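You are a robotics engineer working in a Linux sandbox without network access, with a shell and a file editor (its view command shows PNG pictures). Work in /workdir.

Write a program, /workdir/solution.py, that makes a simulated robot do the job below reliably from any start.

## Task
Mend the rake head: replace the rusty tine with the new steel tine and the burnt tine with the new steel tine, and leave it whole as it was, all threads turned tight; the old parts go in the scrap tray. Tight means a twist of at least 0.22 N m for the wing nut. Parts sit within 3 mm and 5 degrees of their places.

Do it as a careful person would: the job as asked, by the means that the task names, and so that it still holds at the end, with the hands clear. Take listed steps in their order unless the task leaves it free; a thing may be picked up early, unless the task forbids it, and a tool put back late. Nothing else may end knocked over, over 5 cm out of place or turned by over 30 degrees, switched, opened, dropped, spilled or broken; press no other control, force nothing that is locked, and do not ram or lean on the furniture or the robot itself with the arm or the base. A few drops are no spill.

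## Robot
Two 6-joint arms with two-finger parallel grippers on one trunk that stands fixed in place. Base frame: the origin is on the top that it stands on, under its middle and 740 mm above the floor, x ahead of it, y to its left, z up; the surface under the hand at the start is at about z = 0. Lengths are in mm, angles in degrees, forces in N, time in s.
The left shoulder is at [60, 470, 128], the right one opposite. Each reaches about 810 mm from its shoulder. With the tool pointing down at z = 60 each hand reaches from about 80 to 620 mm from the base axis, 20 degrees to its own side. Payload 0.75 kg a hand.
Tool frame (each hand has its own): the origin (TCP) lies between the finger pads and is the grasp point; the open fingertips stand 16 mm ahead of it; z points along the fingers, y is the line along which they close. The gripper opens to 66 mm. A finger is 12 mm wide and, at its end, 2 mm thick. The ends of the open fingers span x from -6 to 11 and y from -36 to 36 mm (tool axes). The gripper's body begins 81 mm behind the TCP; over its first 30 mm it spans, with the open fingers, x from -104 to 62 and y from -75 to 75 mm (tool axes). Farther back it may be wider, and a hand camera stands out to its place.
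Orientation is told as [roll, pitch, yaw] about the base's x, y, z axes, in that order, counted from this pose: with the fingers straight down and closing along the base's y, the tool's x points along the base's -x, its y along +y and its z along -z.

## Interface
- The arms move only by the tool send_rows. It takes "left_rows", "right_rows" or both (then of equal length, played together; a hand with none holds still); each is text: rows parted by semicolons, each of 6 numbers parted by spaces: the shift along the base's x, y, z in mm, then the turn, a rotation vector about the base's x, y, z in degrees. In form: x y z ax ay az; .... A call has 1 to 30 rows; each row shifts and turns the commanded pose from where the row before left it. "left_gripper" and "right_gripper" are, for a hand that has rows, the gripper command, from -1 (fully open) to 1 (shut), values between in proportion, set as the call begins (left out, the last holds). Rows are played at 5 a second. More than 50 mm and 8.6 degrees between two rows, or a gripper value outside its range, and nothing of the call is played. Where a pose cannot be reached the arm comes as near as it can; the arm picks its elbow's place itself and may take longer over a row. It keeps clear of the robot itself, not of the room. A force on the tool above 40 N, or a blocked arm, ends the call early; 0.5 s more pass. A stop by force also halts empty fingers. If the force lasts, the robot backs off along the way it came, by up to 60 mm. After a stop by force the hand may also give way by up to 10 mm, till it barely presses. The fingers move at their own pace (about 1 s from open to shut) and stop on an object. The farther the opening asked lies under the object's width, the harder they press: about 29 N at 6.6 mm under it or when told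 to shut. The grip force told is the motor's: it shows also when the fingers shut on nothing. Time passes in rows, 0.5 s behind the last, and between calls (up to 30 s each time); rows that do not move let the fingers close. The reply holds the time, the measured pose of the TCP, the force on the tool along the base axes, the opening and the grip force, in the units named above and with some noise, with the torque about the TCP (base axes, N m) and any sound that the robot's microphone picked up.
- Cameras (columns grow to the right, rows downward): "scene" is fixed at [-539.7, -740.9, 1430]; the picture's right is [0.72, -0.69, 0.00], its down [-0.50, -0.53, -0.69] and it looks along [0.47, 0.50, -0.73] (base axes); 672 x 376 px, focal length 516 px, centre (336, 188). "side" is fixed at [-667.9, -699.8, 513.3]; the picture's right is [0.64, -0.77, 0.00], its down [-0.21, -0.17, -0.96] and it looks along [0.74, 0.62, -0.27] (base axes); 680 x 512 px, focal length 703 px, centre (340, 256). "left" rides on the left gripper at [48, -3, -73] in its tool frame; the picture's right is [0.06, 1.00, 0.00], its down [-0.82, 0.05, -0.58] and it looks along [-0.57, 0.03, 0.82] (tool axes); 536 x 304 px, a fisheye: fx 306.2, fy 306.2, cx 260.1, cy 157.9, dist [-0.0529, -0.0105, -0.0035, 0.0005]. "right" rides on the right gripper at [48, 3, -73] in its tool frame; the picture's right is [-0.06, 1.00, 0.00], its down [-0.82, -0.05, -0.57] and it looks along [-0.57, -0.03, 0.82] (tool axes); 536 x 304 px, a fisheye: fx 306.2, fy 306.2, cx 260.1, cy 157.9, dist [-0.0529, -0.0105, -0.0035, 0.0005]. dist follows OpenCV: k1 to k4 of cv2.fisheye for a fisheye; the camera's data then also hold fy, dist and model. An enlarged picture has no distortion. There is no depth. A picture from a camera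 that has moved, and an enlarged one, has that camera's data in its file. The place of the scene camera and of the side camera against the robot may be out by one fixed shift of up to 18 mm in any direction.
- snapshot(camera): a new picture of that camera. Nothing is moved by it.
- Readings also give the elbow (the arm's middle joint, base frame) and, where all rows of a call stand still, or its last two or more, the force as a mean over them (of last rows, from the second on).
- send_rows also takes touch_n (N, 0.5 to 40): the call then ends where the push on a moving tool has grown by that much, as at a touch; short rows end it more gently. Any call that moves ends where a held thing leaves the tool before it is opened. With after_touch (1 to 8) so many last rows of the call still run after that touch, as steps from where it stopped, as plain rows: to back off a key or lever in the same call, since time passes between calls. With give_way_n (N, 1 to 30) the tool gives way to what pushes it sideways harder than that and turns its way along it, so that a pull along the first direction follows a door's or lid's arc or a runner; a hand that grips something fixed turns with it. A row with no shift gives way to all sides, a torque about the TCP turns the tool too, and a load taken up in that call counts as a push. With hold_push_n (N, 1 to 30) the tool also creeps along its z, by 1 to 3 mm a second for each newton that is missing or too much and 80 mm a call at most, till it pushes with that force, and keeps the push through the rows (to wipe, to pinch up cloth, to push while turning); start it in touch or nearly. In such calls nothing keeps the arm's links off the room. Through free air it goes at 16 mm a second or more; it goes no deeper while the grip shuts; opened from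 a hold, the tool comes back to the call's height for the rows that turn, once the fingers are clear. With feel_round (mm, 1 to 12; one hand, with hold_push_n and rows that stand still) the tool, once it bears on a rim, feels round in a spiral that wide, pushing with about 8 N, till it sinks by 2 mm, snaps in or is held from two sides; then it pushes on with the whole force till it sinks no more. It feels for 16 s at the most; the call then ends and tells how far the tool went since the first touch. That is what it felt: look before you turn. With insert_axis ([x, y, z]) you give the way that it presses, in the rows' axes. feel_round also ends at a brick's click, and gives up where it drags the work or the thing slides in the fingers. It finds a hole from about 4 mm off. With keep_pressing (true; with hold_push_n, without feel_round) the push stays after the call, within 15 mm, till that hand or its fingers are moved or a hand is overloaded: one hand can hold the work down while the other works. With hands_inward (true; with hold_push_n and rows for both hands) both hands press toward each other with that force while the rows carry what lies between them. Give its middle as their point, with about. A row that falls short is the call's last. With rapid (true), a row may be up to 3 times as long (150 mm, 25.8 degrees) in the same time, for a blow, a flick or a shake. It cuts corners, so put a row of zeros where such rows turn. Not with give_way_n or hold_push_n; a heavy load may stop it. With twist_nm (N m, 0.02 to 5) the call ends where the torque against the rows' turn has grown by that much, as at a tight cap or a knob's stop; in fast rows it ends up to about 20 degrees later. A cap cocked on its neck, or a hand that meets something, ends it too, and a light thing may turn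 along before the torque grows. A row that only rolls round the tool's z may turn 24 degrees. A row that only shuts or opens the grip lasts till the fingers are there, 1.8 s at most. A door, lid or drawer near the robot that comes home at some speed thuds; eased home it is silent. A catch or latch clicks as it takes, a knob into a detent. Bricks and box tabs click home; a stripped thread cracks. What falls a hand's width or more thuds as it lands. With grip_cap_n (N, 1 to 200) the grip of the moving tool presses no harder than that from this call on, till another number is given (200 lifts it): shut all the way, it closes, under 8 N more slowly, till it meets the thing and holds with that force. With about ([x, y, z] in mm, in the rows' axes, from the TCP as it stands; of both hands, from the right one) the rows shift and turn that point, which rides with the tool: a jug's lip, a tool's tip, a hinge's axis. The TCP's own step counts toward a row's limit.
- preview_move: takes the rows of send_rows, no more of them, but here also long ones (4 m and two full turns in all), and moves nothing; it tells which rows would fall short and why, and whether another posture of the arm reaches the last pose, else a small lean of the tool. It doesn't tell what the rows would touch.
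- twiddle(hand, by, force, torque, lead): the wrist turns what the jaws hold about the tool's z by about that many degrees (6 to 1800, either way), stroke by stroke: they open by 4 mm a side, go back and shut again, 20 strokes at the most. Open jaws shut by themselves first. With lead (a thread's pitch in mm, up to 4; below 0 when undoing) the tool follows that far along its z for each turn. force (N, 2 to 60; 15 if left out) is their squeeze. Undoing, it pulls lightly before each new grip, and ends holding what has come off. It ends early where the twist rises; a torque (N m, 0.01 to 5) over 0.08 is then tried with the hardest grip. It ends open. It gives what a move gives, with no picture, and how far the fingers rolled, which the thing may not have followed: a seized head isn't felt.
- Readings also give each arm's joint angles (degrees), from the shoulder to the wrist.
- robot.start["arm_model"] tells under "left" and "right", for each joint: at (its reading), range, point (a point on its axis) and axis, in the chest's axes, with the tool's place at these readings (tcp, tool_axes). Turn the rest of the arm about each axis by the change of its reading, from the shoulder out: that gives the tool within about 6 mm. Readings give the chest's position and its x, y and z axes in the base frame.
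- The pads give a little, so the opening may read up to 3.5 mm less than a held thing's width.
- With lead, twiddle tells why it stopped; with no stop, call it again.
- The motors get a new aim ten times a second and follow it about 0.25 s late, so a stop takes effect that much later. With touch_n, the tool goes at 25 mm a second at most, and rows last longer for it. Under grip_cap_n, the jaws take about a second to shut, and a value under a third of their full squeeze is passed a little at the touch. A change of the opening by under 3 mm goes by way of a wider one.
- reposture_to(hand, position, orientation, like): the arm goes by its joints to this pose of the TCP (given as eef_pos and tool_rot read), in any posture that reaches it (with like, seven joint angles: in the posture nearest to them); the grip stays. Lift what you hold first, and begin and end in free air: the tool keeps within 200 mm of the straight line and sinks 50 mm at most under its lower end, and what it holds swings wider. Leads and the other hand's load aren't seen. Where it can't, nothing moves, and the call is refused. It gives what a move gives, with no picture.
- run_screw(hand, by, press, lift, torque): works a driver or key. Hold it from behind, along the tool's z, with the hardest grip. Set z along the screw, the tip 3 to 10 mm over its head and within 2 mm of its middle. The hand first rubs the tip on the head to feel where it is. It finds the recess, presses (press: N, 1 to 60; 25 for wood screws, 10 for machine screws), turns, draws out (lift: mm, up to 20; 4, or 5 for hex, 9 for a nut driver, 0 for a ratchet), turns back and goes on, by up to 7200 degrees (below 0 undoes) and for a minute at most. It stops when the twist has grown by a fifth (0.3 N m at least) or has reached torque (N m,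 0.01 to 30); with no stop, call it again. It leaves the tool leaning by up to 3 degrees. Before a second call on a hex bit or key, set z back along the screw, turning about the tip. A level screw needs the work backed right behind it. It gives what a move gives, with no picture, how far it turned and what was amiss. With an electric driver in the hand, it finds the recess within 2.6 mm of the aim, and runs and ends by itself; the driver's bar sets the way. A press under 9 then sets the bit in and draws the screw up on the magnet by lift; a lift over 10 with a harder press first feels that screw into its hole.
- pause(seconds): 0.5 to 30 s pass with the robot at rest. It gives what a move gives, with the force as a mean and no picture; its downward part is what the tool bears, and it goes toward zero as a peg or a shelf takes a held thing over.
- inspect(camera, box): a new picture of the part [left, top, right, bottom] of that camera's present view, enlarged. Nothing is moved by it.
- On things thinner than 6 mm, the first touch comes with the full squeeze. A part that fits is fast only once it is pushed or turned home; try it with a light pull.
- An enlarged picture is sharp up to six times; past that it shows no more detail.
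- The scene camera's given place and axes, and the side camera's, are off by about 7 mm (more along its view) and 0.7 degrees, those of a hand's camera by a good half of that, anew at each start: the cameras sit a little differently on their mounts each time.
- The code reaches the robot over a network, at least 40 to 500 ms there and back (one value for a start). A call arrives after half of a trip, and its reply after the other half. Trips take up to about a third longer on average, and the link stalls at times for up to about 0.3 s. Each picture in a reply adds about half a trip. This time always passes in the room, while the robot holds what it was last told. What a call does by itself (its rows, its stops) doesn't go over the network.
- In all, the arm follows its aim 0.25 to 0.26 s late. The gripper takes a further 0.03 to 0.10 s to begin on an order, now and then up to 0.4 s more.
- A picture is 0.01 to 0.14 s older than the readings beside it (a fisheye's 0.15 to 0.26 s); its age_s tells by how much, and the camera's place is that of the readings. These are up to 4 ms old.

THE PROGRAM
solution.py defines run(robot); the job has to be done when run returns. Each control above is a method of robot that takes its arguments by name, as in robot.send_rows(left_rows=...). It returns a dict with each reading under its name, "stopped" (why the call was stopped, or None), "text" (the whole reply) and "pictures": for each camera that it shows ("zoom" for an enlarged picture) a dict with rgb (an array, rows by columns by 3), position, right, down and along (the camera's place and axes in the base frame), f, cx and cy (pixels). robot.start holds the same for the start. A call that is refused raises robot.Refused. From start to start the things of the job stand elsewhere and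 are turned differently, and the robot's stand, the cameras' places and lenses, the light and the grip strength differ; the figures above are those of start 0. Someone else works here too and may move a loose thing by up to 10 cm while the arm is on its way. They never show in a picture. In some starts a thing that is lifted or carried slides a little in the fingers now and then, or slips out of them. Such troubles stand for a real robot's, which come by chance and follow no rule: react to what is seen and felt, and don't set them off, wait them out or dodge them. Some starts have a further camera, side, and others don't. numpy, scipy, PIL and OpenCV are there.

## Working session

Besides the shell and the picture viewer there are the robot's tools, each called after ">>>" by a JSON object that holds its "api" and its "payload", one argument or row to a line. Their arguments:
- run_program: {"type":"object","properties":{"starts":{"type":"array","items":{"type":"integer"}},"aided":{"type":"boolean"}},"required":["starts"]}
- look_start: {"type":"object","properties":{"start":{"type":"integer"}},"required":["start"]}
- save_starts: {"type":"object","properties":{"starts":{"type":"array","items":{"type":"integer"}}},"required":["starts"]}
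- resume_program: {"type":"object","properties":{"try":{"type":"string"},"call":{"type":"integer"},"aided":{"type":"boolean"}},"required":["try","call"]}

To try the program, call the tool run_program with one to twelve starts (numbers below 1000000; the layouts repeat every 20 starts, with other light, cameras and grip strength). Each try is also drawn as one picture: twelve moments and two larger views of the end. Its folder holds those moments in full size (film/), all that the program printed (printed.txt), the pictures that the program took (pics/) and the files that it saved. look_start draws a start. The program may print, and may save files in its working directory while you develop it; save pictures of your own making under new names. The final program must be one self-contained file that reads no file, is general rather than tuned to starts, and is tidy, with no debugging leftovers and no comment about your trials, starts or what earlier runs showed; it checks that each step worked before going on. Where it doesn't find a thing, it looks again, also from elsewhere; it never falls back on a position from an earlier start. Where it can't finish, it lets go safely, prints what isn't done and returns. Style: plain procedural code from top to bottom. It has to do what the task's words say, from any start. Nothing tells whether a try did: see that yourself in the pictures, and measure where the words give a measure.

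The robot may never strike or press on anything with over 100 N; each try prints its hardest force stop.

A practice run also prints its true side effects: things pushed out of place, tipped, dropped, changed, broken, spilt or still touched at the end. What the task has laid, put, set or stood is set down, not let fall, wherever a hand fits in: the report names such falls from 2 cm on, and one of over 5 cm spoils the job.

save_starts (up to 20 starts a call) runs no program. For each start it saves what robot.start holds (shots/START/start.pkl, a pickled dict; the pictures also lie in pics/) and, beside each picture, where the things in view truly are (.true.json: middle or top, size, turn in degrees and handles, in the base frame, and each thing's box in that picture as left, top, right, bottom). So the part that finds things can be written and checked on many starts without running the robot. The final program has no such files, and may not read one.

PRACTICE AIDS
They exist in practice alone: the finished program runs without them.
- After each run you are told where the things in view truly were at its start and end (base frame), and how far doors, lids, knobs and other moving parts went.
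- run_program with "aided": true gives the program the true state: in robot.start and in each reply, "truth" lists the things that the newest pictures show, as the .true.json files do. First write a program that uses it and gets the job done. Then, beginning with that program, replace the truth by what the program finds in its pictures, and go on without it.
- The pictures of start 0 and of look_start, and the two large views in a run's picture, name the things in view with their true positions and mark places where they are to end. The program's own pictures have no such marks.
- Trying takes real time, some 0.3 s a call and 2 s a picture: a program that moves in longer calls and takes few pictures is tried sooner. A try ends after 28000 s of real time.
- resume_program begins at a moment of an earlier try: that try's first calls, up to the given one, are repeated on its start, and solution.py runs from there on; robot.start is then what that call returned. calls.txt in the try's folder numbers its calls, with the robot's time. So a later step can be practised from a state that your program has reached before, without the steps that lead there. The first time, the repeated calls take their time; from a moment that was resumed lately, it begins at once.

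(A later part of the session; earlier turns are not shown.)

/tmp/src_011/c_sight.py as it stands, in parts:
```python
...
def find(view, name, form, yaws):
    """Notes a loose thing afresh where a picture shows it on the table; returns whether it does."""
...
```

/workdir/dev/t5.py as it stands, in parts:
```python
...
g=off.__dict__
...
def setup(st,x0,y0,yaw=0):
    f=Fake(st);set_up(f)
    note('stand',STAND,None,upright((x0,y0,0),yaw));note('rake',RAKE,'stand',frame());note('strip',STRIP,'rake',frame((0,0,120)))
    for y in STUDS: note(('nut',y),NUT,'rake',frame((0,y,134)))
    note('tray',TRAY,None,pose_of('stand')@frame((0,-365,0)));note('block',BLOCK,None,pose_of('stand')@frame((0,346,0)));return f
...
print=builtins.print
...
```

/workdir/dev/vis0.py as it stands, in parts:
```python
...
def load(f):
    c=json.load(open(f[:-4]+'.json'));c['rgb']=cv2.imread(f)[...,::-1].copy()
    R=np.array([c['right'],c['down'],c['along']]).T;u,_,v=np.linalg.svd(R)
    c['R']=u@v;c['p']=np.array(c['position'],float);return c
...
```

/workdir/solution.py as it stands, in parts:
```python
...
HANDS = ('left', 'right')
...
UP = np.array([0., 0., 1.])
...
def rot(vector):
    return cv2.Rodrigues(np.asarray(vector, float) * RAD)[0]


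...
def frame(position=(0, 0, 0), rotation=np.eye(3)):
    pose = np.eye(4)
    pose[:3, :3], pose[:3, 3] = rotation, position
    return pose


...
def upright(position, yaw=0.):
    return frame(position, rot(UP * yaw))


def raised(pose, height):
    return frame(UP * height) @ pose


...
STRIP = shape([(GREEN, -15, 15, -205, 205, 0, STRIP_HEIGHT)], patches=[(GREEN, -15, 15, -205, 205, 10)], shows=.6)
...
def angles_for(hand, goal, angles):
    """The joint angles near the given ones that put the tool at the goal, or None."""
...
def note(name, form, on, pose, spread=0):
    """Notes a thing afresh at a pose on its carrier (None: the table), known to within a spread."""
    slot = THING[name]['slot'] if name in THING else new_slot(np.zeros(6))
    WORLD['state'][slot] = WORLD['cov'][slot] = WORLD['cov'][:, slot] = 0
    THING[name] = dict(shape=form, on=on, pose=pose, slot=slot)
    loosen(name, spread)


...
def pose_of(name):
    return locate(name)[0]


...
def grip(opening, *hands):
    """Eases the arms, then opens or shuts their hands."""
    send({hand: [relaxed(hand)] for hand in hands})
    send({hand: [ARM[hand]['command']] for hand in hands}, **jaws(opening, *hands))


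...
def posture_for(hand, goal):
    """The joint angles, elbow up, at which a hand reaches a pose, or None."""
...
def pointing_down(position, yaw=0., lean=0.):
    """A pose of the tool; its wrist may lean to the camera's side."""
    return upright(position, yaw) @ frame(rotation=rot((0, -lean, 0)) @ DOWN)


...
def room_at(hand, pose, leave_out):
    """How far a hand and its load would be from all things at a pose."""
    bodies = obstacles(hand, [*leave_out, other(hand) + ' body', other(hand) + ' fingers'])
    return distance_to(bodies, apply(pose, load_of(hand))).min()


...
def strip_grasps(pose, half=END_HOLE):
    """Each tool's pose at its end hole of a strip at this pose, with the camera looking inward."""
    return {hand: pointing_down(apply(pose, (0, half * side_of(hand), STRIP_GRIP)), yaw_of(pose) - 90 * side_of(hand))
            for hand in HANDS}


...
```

View /workdir/pics/a.png

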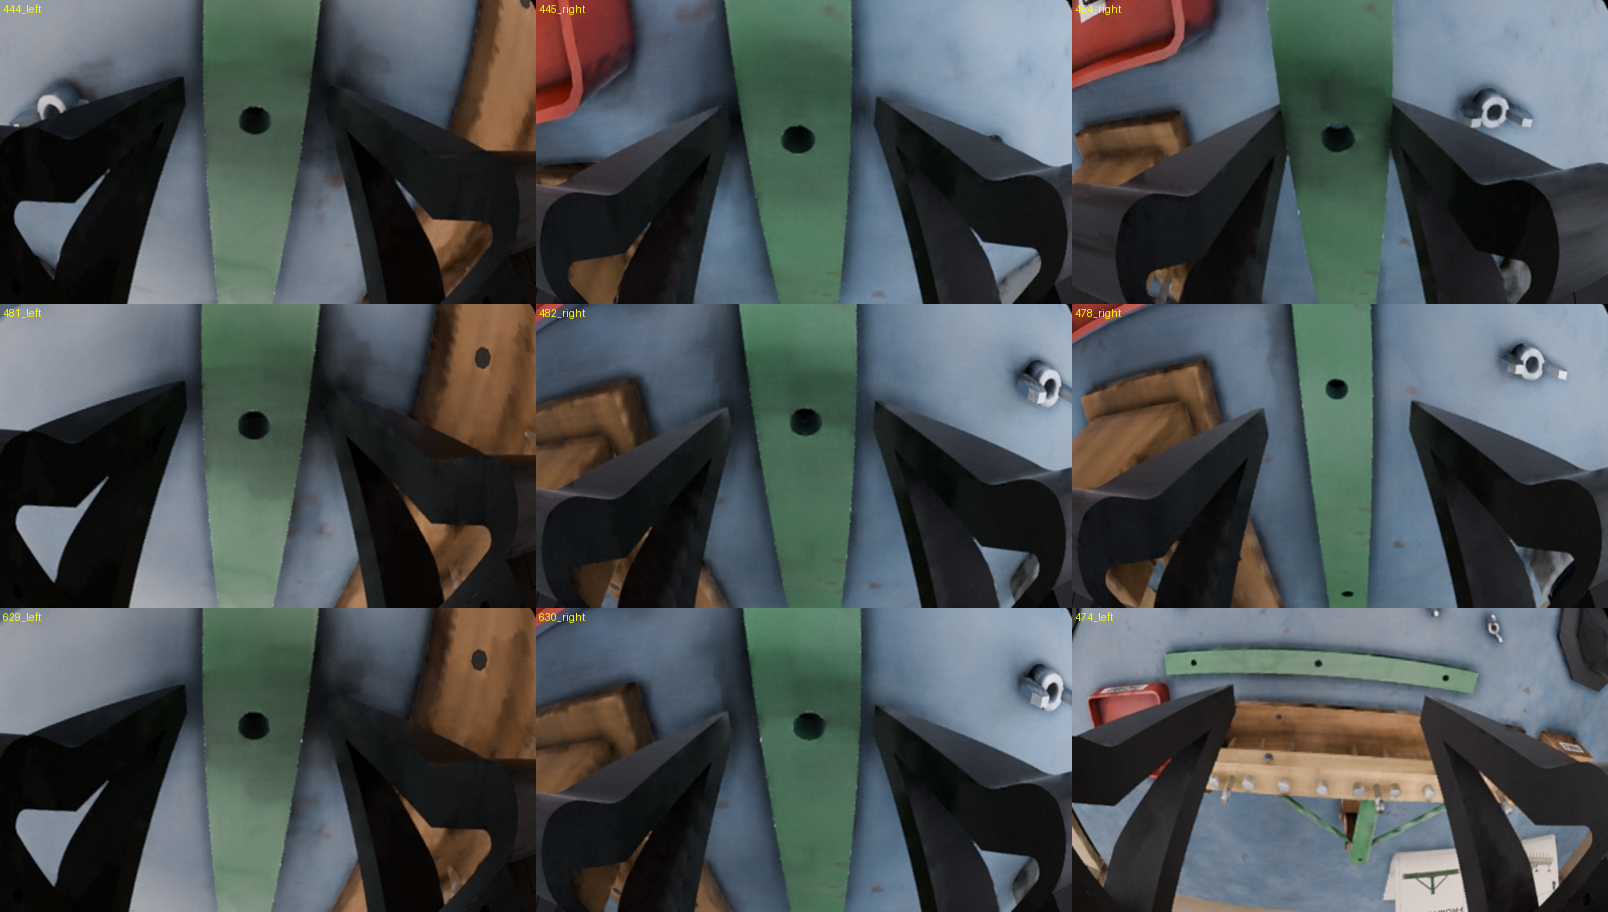

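View /workdir/pics/b.png

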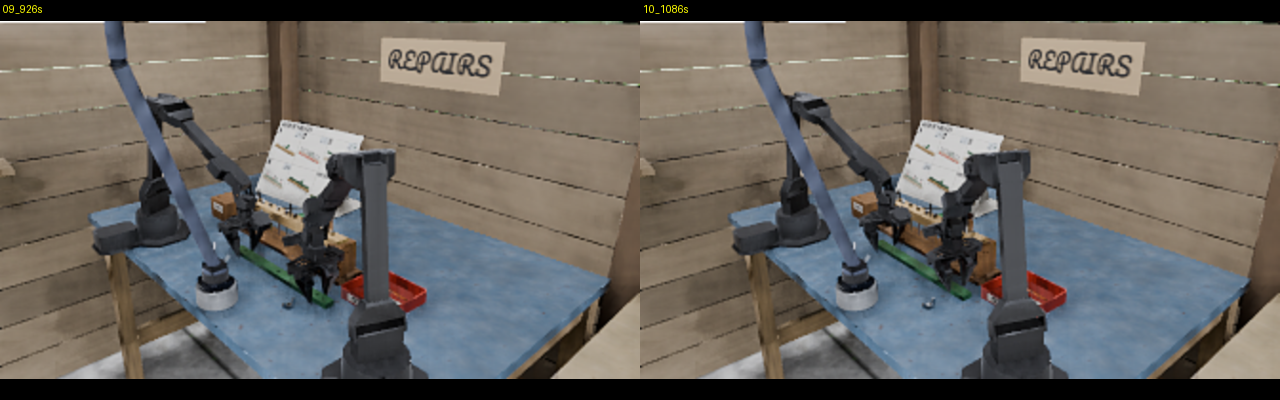

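```bash
cd /workdir/dev; cat > t73.py <<'E'
from t5 import *
f=setup(4,310,0)
for h in HANDS:
  for dy in (-3,0,3):
    out=[]
    for z in (155,163,183,190,195,200,208):
        g0=pointing_down((310,dy,155),0);a=angles_for(h,raised(g0,z-155),posture_for(h,g0))
        out.append(None if a is None else round(a[2],1))
    print(h,dy,out)
f=setup(0,310,100)
note('strip',STRIP,None,upright((206,28,0)))
grip(46,*HANDS)
for x,y in ((185,0),(195,28),(206,28),(220,28),(235,60)):
  note('strip',STRIP,None,upright((x,y,0)))
  print(x,y,[round(room_at(h,g,['strip']),1) for h,g in strip_grasps(pose_of('strip')).items()],
   [[round(room_at(h,frame(g[:3,3]-UP*12,rot((0,-s,0)))@frame(UP*16)@frame(rotation=g[:3,:3]),['strip']),1) for h,g in strip_grasps(pose_of('strip')).items()] for s in (8,12,16,20)])
E
OMP_NUM_THREADS=1 python3 t73.py; cd ..; python3 - <<'E'
import json,glob,numpy as np
np.set_printoptions(suppress=True,precision=1,linewidth=200)
for f in sorted(glob.glob('/workdir/runs/028_start284/pics/*.json'))[-42:]:
    c=json.load(open(f));print(f.split('/')[-1],np.array(c['position']),np.round(c['along'],2).tolist())
E
for d in runs/02[3-8]_*; do echo $d $(stat -c %y $d/calls.txt | cut -c12-19) $(stat -c %y $d/solution.py | cut -c12-19) $(wc -l < $d/calls.txt); done; ls runs | cut -c1-3 | uniq -c | tr '\n' ' '
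```

```text
left -3 [np.float64(44.3), np.float64(42.1), np.float64(35.5), np.float64(32.6), np.float64(30.2), np.float64(27.4), np.float64(21.3)]
left 0 [np.float64(45.8), np.float64(43.8), np.float64(37.5), np.float64(34.9), np.float64(32.7), np.float64(30.3), np.float64(25.5)]
left 3 [np.float64(47.4), np.float64(45.4), np.float64(39.5), np.float64(37.0), np.float64(35.0), np.float64(32.8), np.float64(28.7)]
right -3 [np.float64(47.2), np.float64(45.2), np.float64(39.2), np.float64(36.7), np.float64(34.7), np.float64(32.5), np.float64(28.4)]
right 0 [np.float64(45.7), np.float64(43.6), np.float64(37.3), np.float64(34.6), np.float64(32.4), np.float64(30.0), np.float64(25.1)]
right 3 [np.float64(44.1), np.float64(41.9), np.float64(35.2), np.float64(32.3), np.float64(29.9), np.float64(27.0), np.float64(20.7)]
185 0 [np.float64(25.0), np.float64(10.4)] [[np.float64(38.0), np.float64(20.4)], [np.float64(45.1), np.float64(22.8)], [np.float64(52.5), np.float64(24.7)], [np.float64(53.7), np.float64(26.9)]]
195 28 [np.float64(15.0), np.float64(0.4)] [[np.float64(28.0), np.float64(15.0)], [np.float64(35.1), np.float64(23.3)], [np.float64(42.6), np.float64(31.6)], [np.float64(43.9), np.float64(39.9)]]
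206 28 [np.float64(4.0), np.float64(0.0)] [[np.float64(17.0), np.float64(7.1)], [np.float64(24.2), np.float64(14.6)], [np.float64(31.9), np.float64(22.5)], [np.float64(33.0), np.float64(30.5)]]
220 28 [np.float64(0.0), np.float64(0.0)] [[np.float64(3.0), np.float64(3.0)], [np.float64(10.4), np.float64(10.4)], [np.float64(18.4), np.float64(15.3)], [np.float64(19.3), np.float64(19.3)]]
235 60 [np.float64(0.0), np.float64(0.0)] [[np.float64(0.0), np.float64(0.0)], [np.float64(2.7), np.float64(0.0)], [np.float64(4.4), np.float64(1.2)], [np.float64(6.2), np.float64(6.2)]]
509_right.json [ 306.9 -212.5  255.2] [0.03, 0.57, -0.82]
514_right.json [ 104.5 -296.2  139.8] [0.3, 0.48, -0.82]
517_right.json [ 107.2 -299.8   96.3] [0.3, 0.49, -0.82]
523_right.json [ 105.7 -300.6  137.6] [0.31, 0.49, -0.82]
525_right.json [ 341.7 -193.5  267.3] [-0.39, 0.41, -0.83]
529_right.json [ 334.  -186.2  247.4] [-0.39, 0.4, -0.83]
539_right.json [ 342.  -197.   234.4] [-0.38, 0.41, -0.83]
542_right.json [ 342.3 -197.5  233.7] [-0.38, 0.41, -0.83]
548_right.json [ 342.1 -196.7  236.2] [-0.42, 0.39, -0.82]
563_right.json [ 343.7 -195.2  235.8] [-0.42, 0.39, -0.82]
578_right.json [ 343.1 -195.9  229.3] [-0.42, 0.38, -0.82]
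591_right.json [ 343.1 -195.6  230.5] [-0.42, 0.38, -0.82]
614_right.json [ 304.  -211.4  261.5] [0.05, 0.57, -0.82]
618_right.json [ 95.2  58.5 112.5] [-0.01, 0.86, -0.5]
624_right.json [100.   77.4  71.1] [0.01, 0.87, -0.5]
632_right.json [ 99.9  62.1 103.1] [0.01, 0.86, -0.5]
635_right.json [  98.7 -225.2  107.3] [0.01, 0.87, -0.49]
642_right.json [ 101.1 -227.5  108.4] [-0.0, 0.86, -0.5]
646_right.json [ 101.4 -196.9  138.3] [0.03, 0.57, -0.82]
650_right.json [ 101.2 -196.    93.8] [0.0, 0.57, -0.82]
656_right.json [ 101.2 -196.8  137.5] [0.01, 0.57, -0.82]
658_right.json [351.  -30.6 264.8] [-0.48, 0.29, -0.83]
661_right.json [338.7 -20.9 249.9] [-0.47, 0.3, -0.83]
670_right.json [349.2 -25.4 235.8] [-0.47, 0.28, -0.84]
673_right.json [348.5 -26.1 235.8] [-0.47, 0.28, -0.84]
682_right.json [351.2 -30.9 242. ] [-0.48, 0.3, -0.82]
700_right.json [348.9 -29.5 237.9] [-0.49, 0.31, -0.82]
718_right.json [349.1 -30.3 236.8] [-0.49, 0.3, -0.82]
735_right.json [348.  -29.8 238.8] [-0.48, 0.31, -0.82]
751_right.json [349.3 -27.6 259.6] [-0.48, 0.27, -0.83]
756_left.json [118.7 280.7 141.4] [0.06, -0.55, -0.84]
760_left.json [119.3 283.   96.2] [0.02, -0.56, -0.83]
765_left.json [119.2 286.3 138.3] [0.03, -0.55, -0.84]
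767_left.json [280.4 121.  262.9] [0.41, 0.45, -0.79]
770_left.json [290.7 129.8 247. ] [0.42, 0.46, -0.78]
778_left.json [277.1 121.1 230.8] [0.42, 0.46, -0.78]
781_left.json [276.9 121.1 230.7] [0.42, 0.46, -0.78]
786_left.json [274.6 127.9 233.5] [0.45, 0.41, -0.79]
800_left.json [275.5 126.5 229.4] [0.47, 0.41, -0.78]
812_left.json [276.  126.4 225.6] [0.46, 0.41, -0.79]
827_left.json [276.2 128.8 225.9] [0.47, 0.41, -0.78]
849_left.json [315.8 205.7 260.9] [-0.03, -0.53, -0.85]
runs/023_start160 00:00:00 05:59:55 303
runs/023_start164 00:00:00 05:59:55 445
runs/023_start165 00:00:00 05:59:56 219
runs/023_start174 00:00:00 05:59:54 322
runs/024_start146 00:00:00 07:02:11 459
runs/024_start160 00:00:00 07:02:10 363
runs/024_start165 00:00:00 07:02:09 381
runs/024_start174 00:00:00 07:02:09 357
runs/025_start202 00:00:00 08:04:51 841
runs/025_start206 00:00:00 08:04:49 755
runs/025_start214 00:00:00 08:04:50 752
runs/025_start217 00:00:00 08:04:49 780
runs/026_start223 00:00:00 09:02:07 804
runs/026_start227 00:00:00 09:02:08 843
runs/026_start231 00:00:00 09:02:06 736
runs/026_start244 00:00:00 09:02:08 870
runs/027_start248 00:00:00 10:01:13 824
runs/027_start259 00:00:00 10:01:13 850
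runs/027_start267 00:00:00 10:01:12 832
runs/027_start278 00:00:00 10:01:13 830
runs/028_start284 00:00:00 10:52:45 847
runs/028_start285 00:00:00 10:52:43 832
runs/028_start287 00:00:00 10:52:44 853
runs/028_start289 00:00:00 10:52:45 586
      1 002       1 003       2 004       3 005       1 006       1 007       1 008       1 009       1 010       4 011      12 012       4 013       4 014       2 015       4 016       4 017       4 018       4 019       1 020       1 021       4 022       4 023       4 024       4 025       4 026       4 027       4 028 
```

```bash
cd /workdir; grep -n -B22 -A3 "a tine does not come out" runs/027_start267/trace.txt | cut -c1-200; python3 - <<'E'
import pickle,glob,numpy as np
np.set_printoptions(suppress=True,precision=1,linewidth=200)
L=pickle.load(open('runs/027_start267/log.pkl','rb'))
for e in L[302:310]:
    r=e['r'];print(e['n'],e['name'],r['right_joint angles'],r['right_eef_pos'],r['right_force'],r['right_gripper_width'],r['stopped'],'REACH' if 'reach' in r['text'] else '', {k:(np.array(v['err']),np.array(v['lag'])) for k,v in e.get('follow',{}).items()})
for d in sorted(glob.glob('runs/02[5-7]_*')):
    L=pickle.load(open(d+'/log.pkl','rb'))
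    m=[(min(e['r']['left_joint angles'][3],e['r']['right_joint angles'][3]),e['n']) for e in L]
    print(d,sorted(m)[:3],[ (e['n'],e['r']['text'][e['r']['text'].find('reach')-80:][:160]) for e in L if 'out of reach' in e['r']['text']][:2])
E
for d in runs/012_*; do echo -n "$(stat -c %y $d/solution.py | cut -c12-19) "; done; echo; for d in runs/013_* runs/011_*; do echo -n "$(stat -c %y $d/solution.py | cut -c12-19) "; done; python3 - <<'E'
import json,glob,numpy as np
np.set_printoptions(suppress=True,precision=1,linewidth=200)
print()
for f in sorted(glob.glob('/workdir/runs/028_start285/pics/*.json')):
    n=int(f.split('/')[-1][:3])
    if 290<n<420 or 500<n<700: c=json.load(open(f));print(f.split('/')[-1][:-5],np.array(c['position']),end=' | ')
E
```

```text
441- 292   fit view292 True [-0.83 -0.6   0.72  0.03  0.14 -0.03] stand 1.00 rake 0.96 strip 1.00 right fingers 1.00
442- 292   search tray <312.0 -216.0 0.0 y-0.0 t0.0>
443- 292  draw_tine right rusty tine 36
444- 292   travel right <306.7 126.0 172.1 y89.7 t36.0> right_gripper=0.15
445- 293    = off [ 1.23 -1.11  1.73 -0.13 -0.44 -0.41] F[ -8.3 -13.7  -3.6] Tz-0.09 w27.7
446- 294   fit view294 True [ 1.24  0.63 -1.72  0.12 -0.    0.09] stand 0.89 rake 0.65 block 0.93 right fingers 0.97
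447- 294   spot view294 TINE FOUND 0.50 of 1 <306.4 130.1 120.0 y-0.3 t0.0> shift [-0.45 -0.63 -0.  ] [0. 0. 0.]
448- 294   settle r<306.8 126.4 145.3 y89.7 t36.0> [ 2.8  0.  11. ] 1.20
449- 295    = off [ 0.98 -0.12 -1.43  0.07 -0.17  0.2 ] F[2.3 7.  2.7] Tz-0.02 w27.7
450- 296   fit view296 True [ 0.2  -1.83  0.23 -0.25  0.24  0.01] stand 0.86 rake 0.81 strip 0.76 block 0.00 right fingers 0.94
451- 296   spot view296 TINE FOUND 0.55 of 1 <306.6 129.9 120.2 y-0.3 t0.0> shift [-0.09 -0.68  0.  ] [0. 0. 0.]
452- 296   move r<306.6 126.3 127.5 y89.7 t36.0> speed=6 free=True
453- 297    = off [ 2.   -0.78  3.16  0.4   0.01 -0.13] F[0.9 1.4 3.3] Tz-0.02 w27.7
454- 297   settle r<306.6 126.3 127.5 y89.7 t36.0> [ 2.8  0.  11. ] 0.80
455- 303    = off [ 0.3   1.2  -1.05  0.05 -0.57 -0.06] F[-4.2 -7.4  0.6] Tz0.02 w27.7
456- 305   grip 0 <307.7 126.6 126.6 y89.4 t35.7> F[-1.5 -0.8  0.8] Tz-0.10 w11.4
457- 305   move r<307.7 126.6 225.6 y89.4 t35.7> speed=7
458- 306    = off [-1.36 -0.32 -6.28 -0.56  0.37  0.04] F[ -9.  -16.2  -6.8] Tz0.04 w11.4
459- 306   move r<307.7 126.6 225.6 y89.4 t35.7> speed=7
460- 307    = off [ 1.59  0.   -7.82 -1.15  0.27 -0.18] F[0.6 2.5 2. ] Tz0.05 w11.4
461- 307   move r<307.7 126.6 225.6 y89.4 t35.7> speed=7
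462- 308    = off [  1.14   0.88 -14.18  -1.24   0.78   0.04] F[ 6.2 13.6  2.8] Tz-0.05 w11.4
463: 308  PRINT trouble: a tine does not come out
464- 308     in attempt:2265 > scrap_tine:2163 > fetch_tine:2129 > draw_tine:2040 > require:1035
465- 308  regain_footing
466- 310   grip 61.60 <258.3 341.6 289.2 y-0.1 t0.3> F[-1.3  0.3 -0.5] Tz-0.02 w61.6
303 send_rows [62.7, 40.4, 0.0, 55.2, 20.6, 51.2, -36.5] [308.8, 131.8, 131.9] [-4.2, -7.4, 0.6] 27.7 None  {'right': (array([-0.1, -0. , -0.1,  0. ,  0.5,  0.1]), array([-0.1, -0.2, -1.1, -0.3,  0.4,  0.4]))}
304 send_rows [62.8, 40.4, 0.0, 55.1, 20.4, 51.4, -36.5] [308.8, 131.5, 132.0] [-1.1, 2.1, 0.9] 27.7 None  {}
305 send_rows [62.7, 40.3, 0.0, 55.1, 20.0, 51.4, -36.2] [309.4, 130.8, 132.1] [-1.5, -0.8, 0.8] 11.4 None  {}
306 send_rows [62.8, 43.5, 0.0, 31.3, 17.0, 71.9, -29.4] [306.6, 130.4, 224.7] [-9.0, -16.2, -6.8] 11.4 None  {'right': (array([-0.1,  0.2, -1.5, -0.1,  0.6,  0.1]), array([-0.1,  0.7, -3.9, -0.2,  1.5,  0.8]))}
307 send_rows [62.6, 45.2, 0.0, 28.2, 16.5, 73.8, -28.9] [309.6, 130.7, 223.1] [0.6, 2.5, 2.0] 11.4 None  {'right': (array([ 0. , -1.3,  1.3,  0.4, -1.1, -0.4]), array([-0.2, -0.5, -1.4,  0.2,  0.2,  0.5]))}
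308 send_rows [62.5, 44.9, 0.0, 30.0, 17.1, 72.6, -29.5] [309.5, 131.6, 217.2] [6.2, 13.6, 2.8] 11.4 None  {'right': (array([ 0.1, -1.2,  0. , -0.2, -0.2,  0. ]), array([-0.1, -1.8, -1.7,  0. ,  0.3,  0.2]))}
309 send_rows [62.5, 44.8, 0.0, 30.0, 17.1, 72.5, -29.5] [309.5, 131.5, 217.4] [6.0, 12.1, 1.6] 11.4 None  {}
310 send_rows [62.5, 44.8, 0.0, 30.0, 17.1, 72.5, -29.5] [309.6, 131.4, 217.7] [5.6, 11.6, 0.9] 11.4 None  {}
18:35:00 18:34:19 18:34:59 18:34:20 18:35:38 18:35:39 18:34:17 18:35:33 18:34:54 18:35:03 18:35:40 18:34:11 
18:53:11 18:53:12 18:53:11 18:53:11 17:36:42 17:36:42 17:36:41 17:36:40 
295_left [255.1 310.7 214. ] | 296_right [ 266.8 -113.8  217.9] | 306_left [255.  312.5 254.2] | 307_right [ 267.3 -113.4  257.2] | 309_left [130.9 212.1 119.6] | 310_right [ 142.6 -215.9  121.2] | 316_left [130.8 215.6 139.1] | 317_right [ 147.4 -212.2  144.8] | 320_left [205.7 196.1 327.4] | 323_right [212.6 -31.8 330. ] | 325_right [ 165.5 -272.5  370.6] | 328_right [268.5  -1.5 224.6] | 331_right [265.7  -0.8 198.9] | 338_zoom [196.6  -0.1 275.2] | 340_right [ 288.8 -333.4  232. ] | 341_zoom [ 288.7 -333.5  231.7] | 350_right [ 224.3 -268.4  280. ] | 353_left [188.6 431.6 310.9] | 355_left [231.4 467.3 247.9] | 357_left [232.5 463.7 223.2] | 371_left [246.9 128.  298. ] | 372_zoom [247.1 127.8 298.3] | 376_zoom [255.4 126.6 275.2] | 382_left [256.1 125.1 240.2] | 385_right [ 166.8 -269.1  364.8] | 387_right [266.5 -54.5 249.7] | 389_right [266.6 -55.  220.3] | 402_zoom [198.2 -56.6 297. ] | 404_right [ 250.  -365.6  238.2] | 405_zoom [ 249.9 -365.7  238. ] | 414_right [ 183.6 -270.   277. ] | 417_left [188.4 431.9 310. ] | 419_left [233.1 519.2 249. ] | 510_left [254.4 311.4 213.4] | 511_right [ 268.2 -112.4  216.6] | 515_left [254.9 311.  256. ] | 516_right [ 269.8 -110.3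  263.4] | 521_right [  34.8 -208.   146.2] | 525_right [  35.8 -210.9   98.8] | 533_right [  37.2 -214.7  143.8] | 541_right [309.  -92.6 269.6] | 545_right [296.1 -85.  252.7] | 552_right [308.1 -92.1 241. ] | 555_right [308.3 -92.2 239.9] | 561_right [305.8 -95.1 241.2] | 575_right [306.5 -94.5 238.4] | 588_right [305.2 -93.7 236. ] | 602_right [304.5 -92.  233. ] | 611_right [306.5 -96.2 229.5] | 625_right [ 275.3 -117.   262.3] | 630_left [ 50.7 221.2 142.1] | 634_left [ 52.4 221.6  96.7] | 638_left [ 51.8 223.6 141.2] | 640_left [220.9  73.1 270.6] | 642_left [234.1  79.6 257.2] | 650_left [219.3  74.3 236.6] | 654_left [219.9  74.1 235.8] | 663_left [219.7  79.3 239.7] | 677_left [221.3  78.2 238.3] | 693_left [222.8  77.2 234.8] | Traceback (most recent call last):
  File "<stdin>", line 8, in <module>
KeyError: 'left_joint angles'
```

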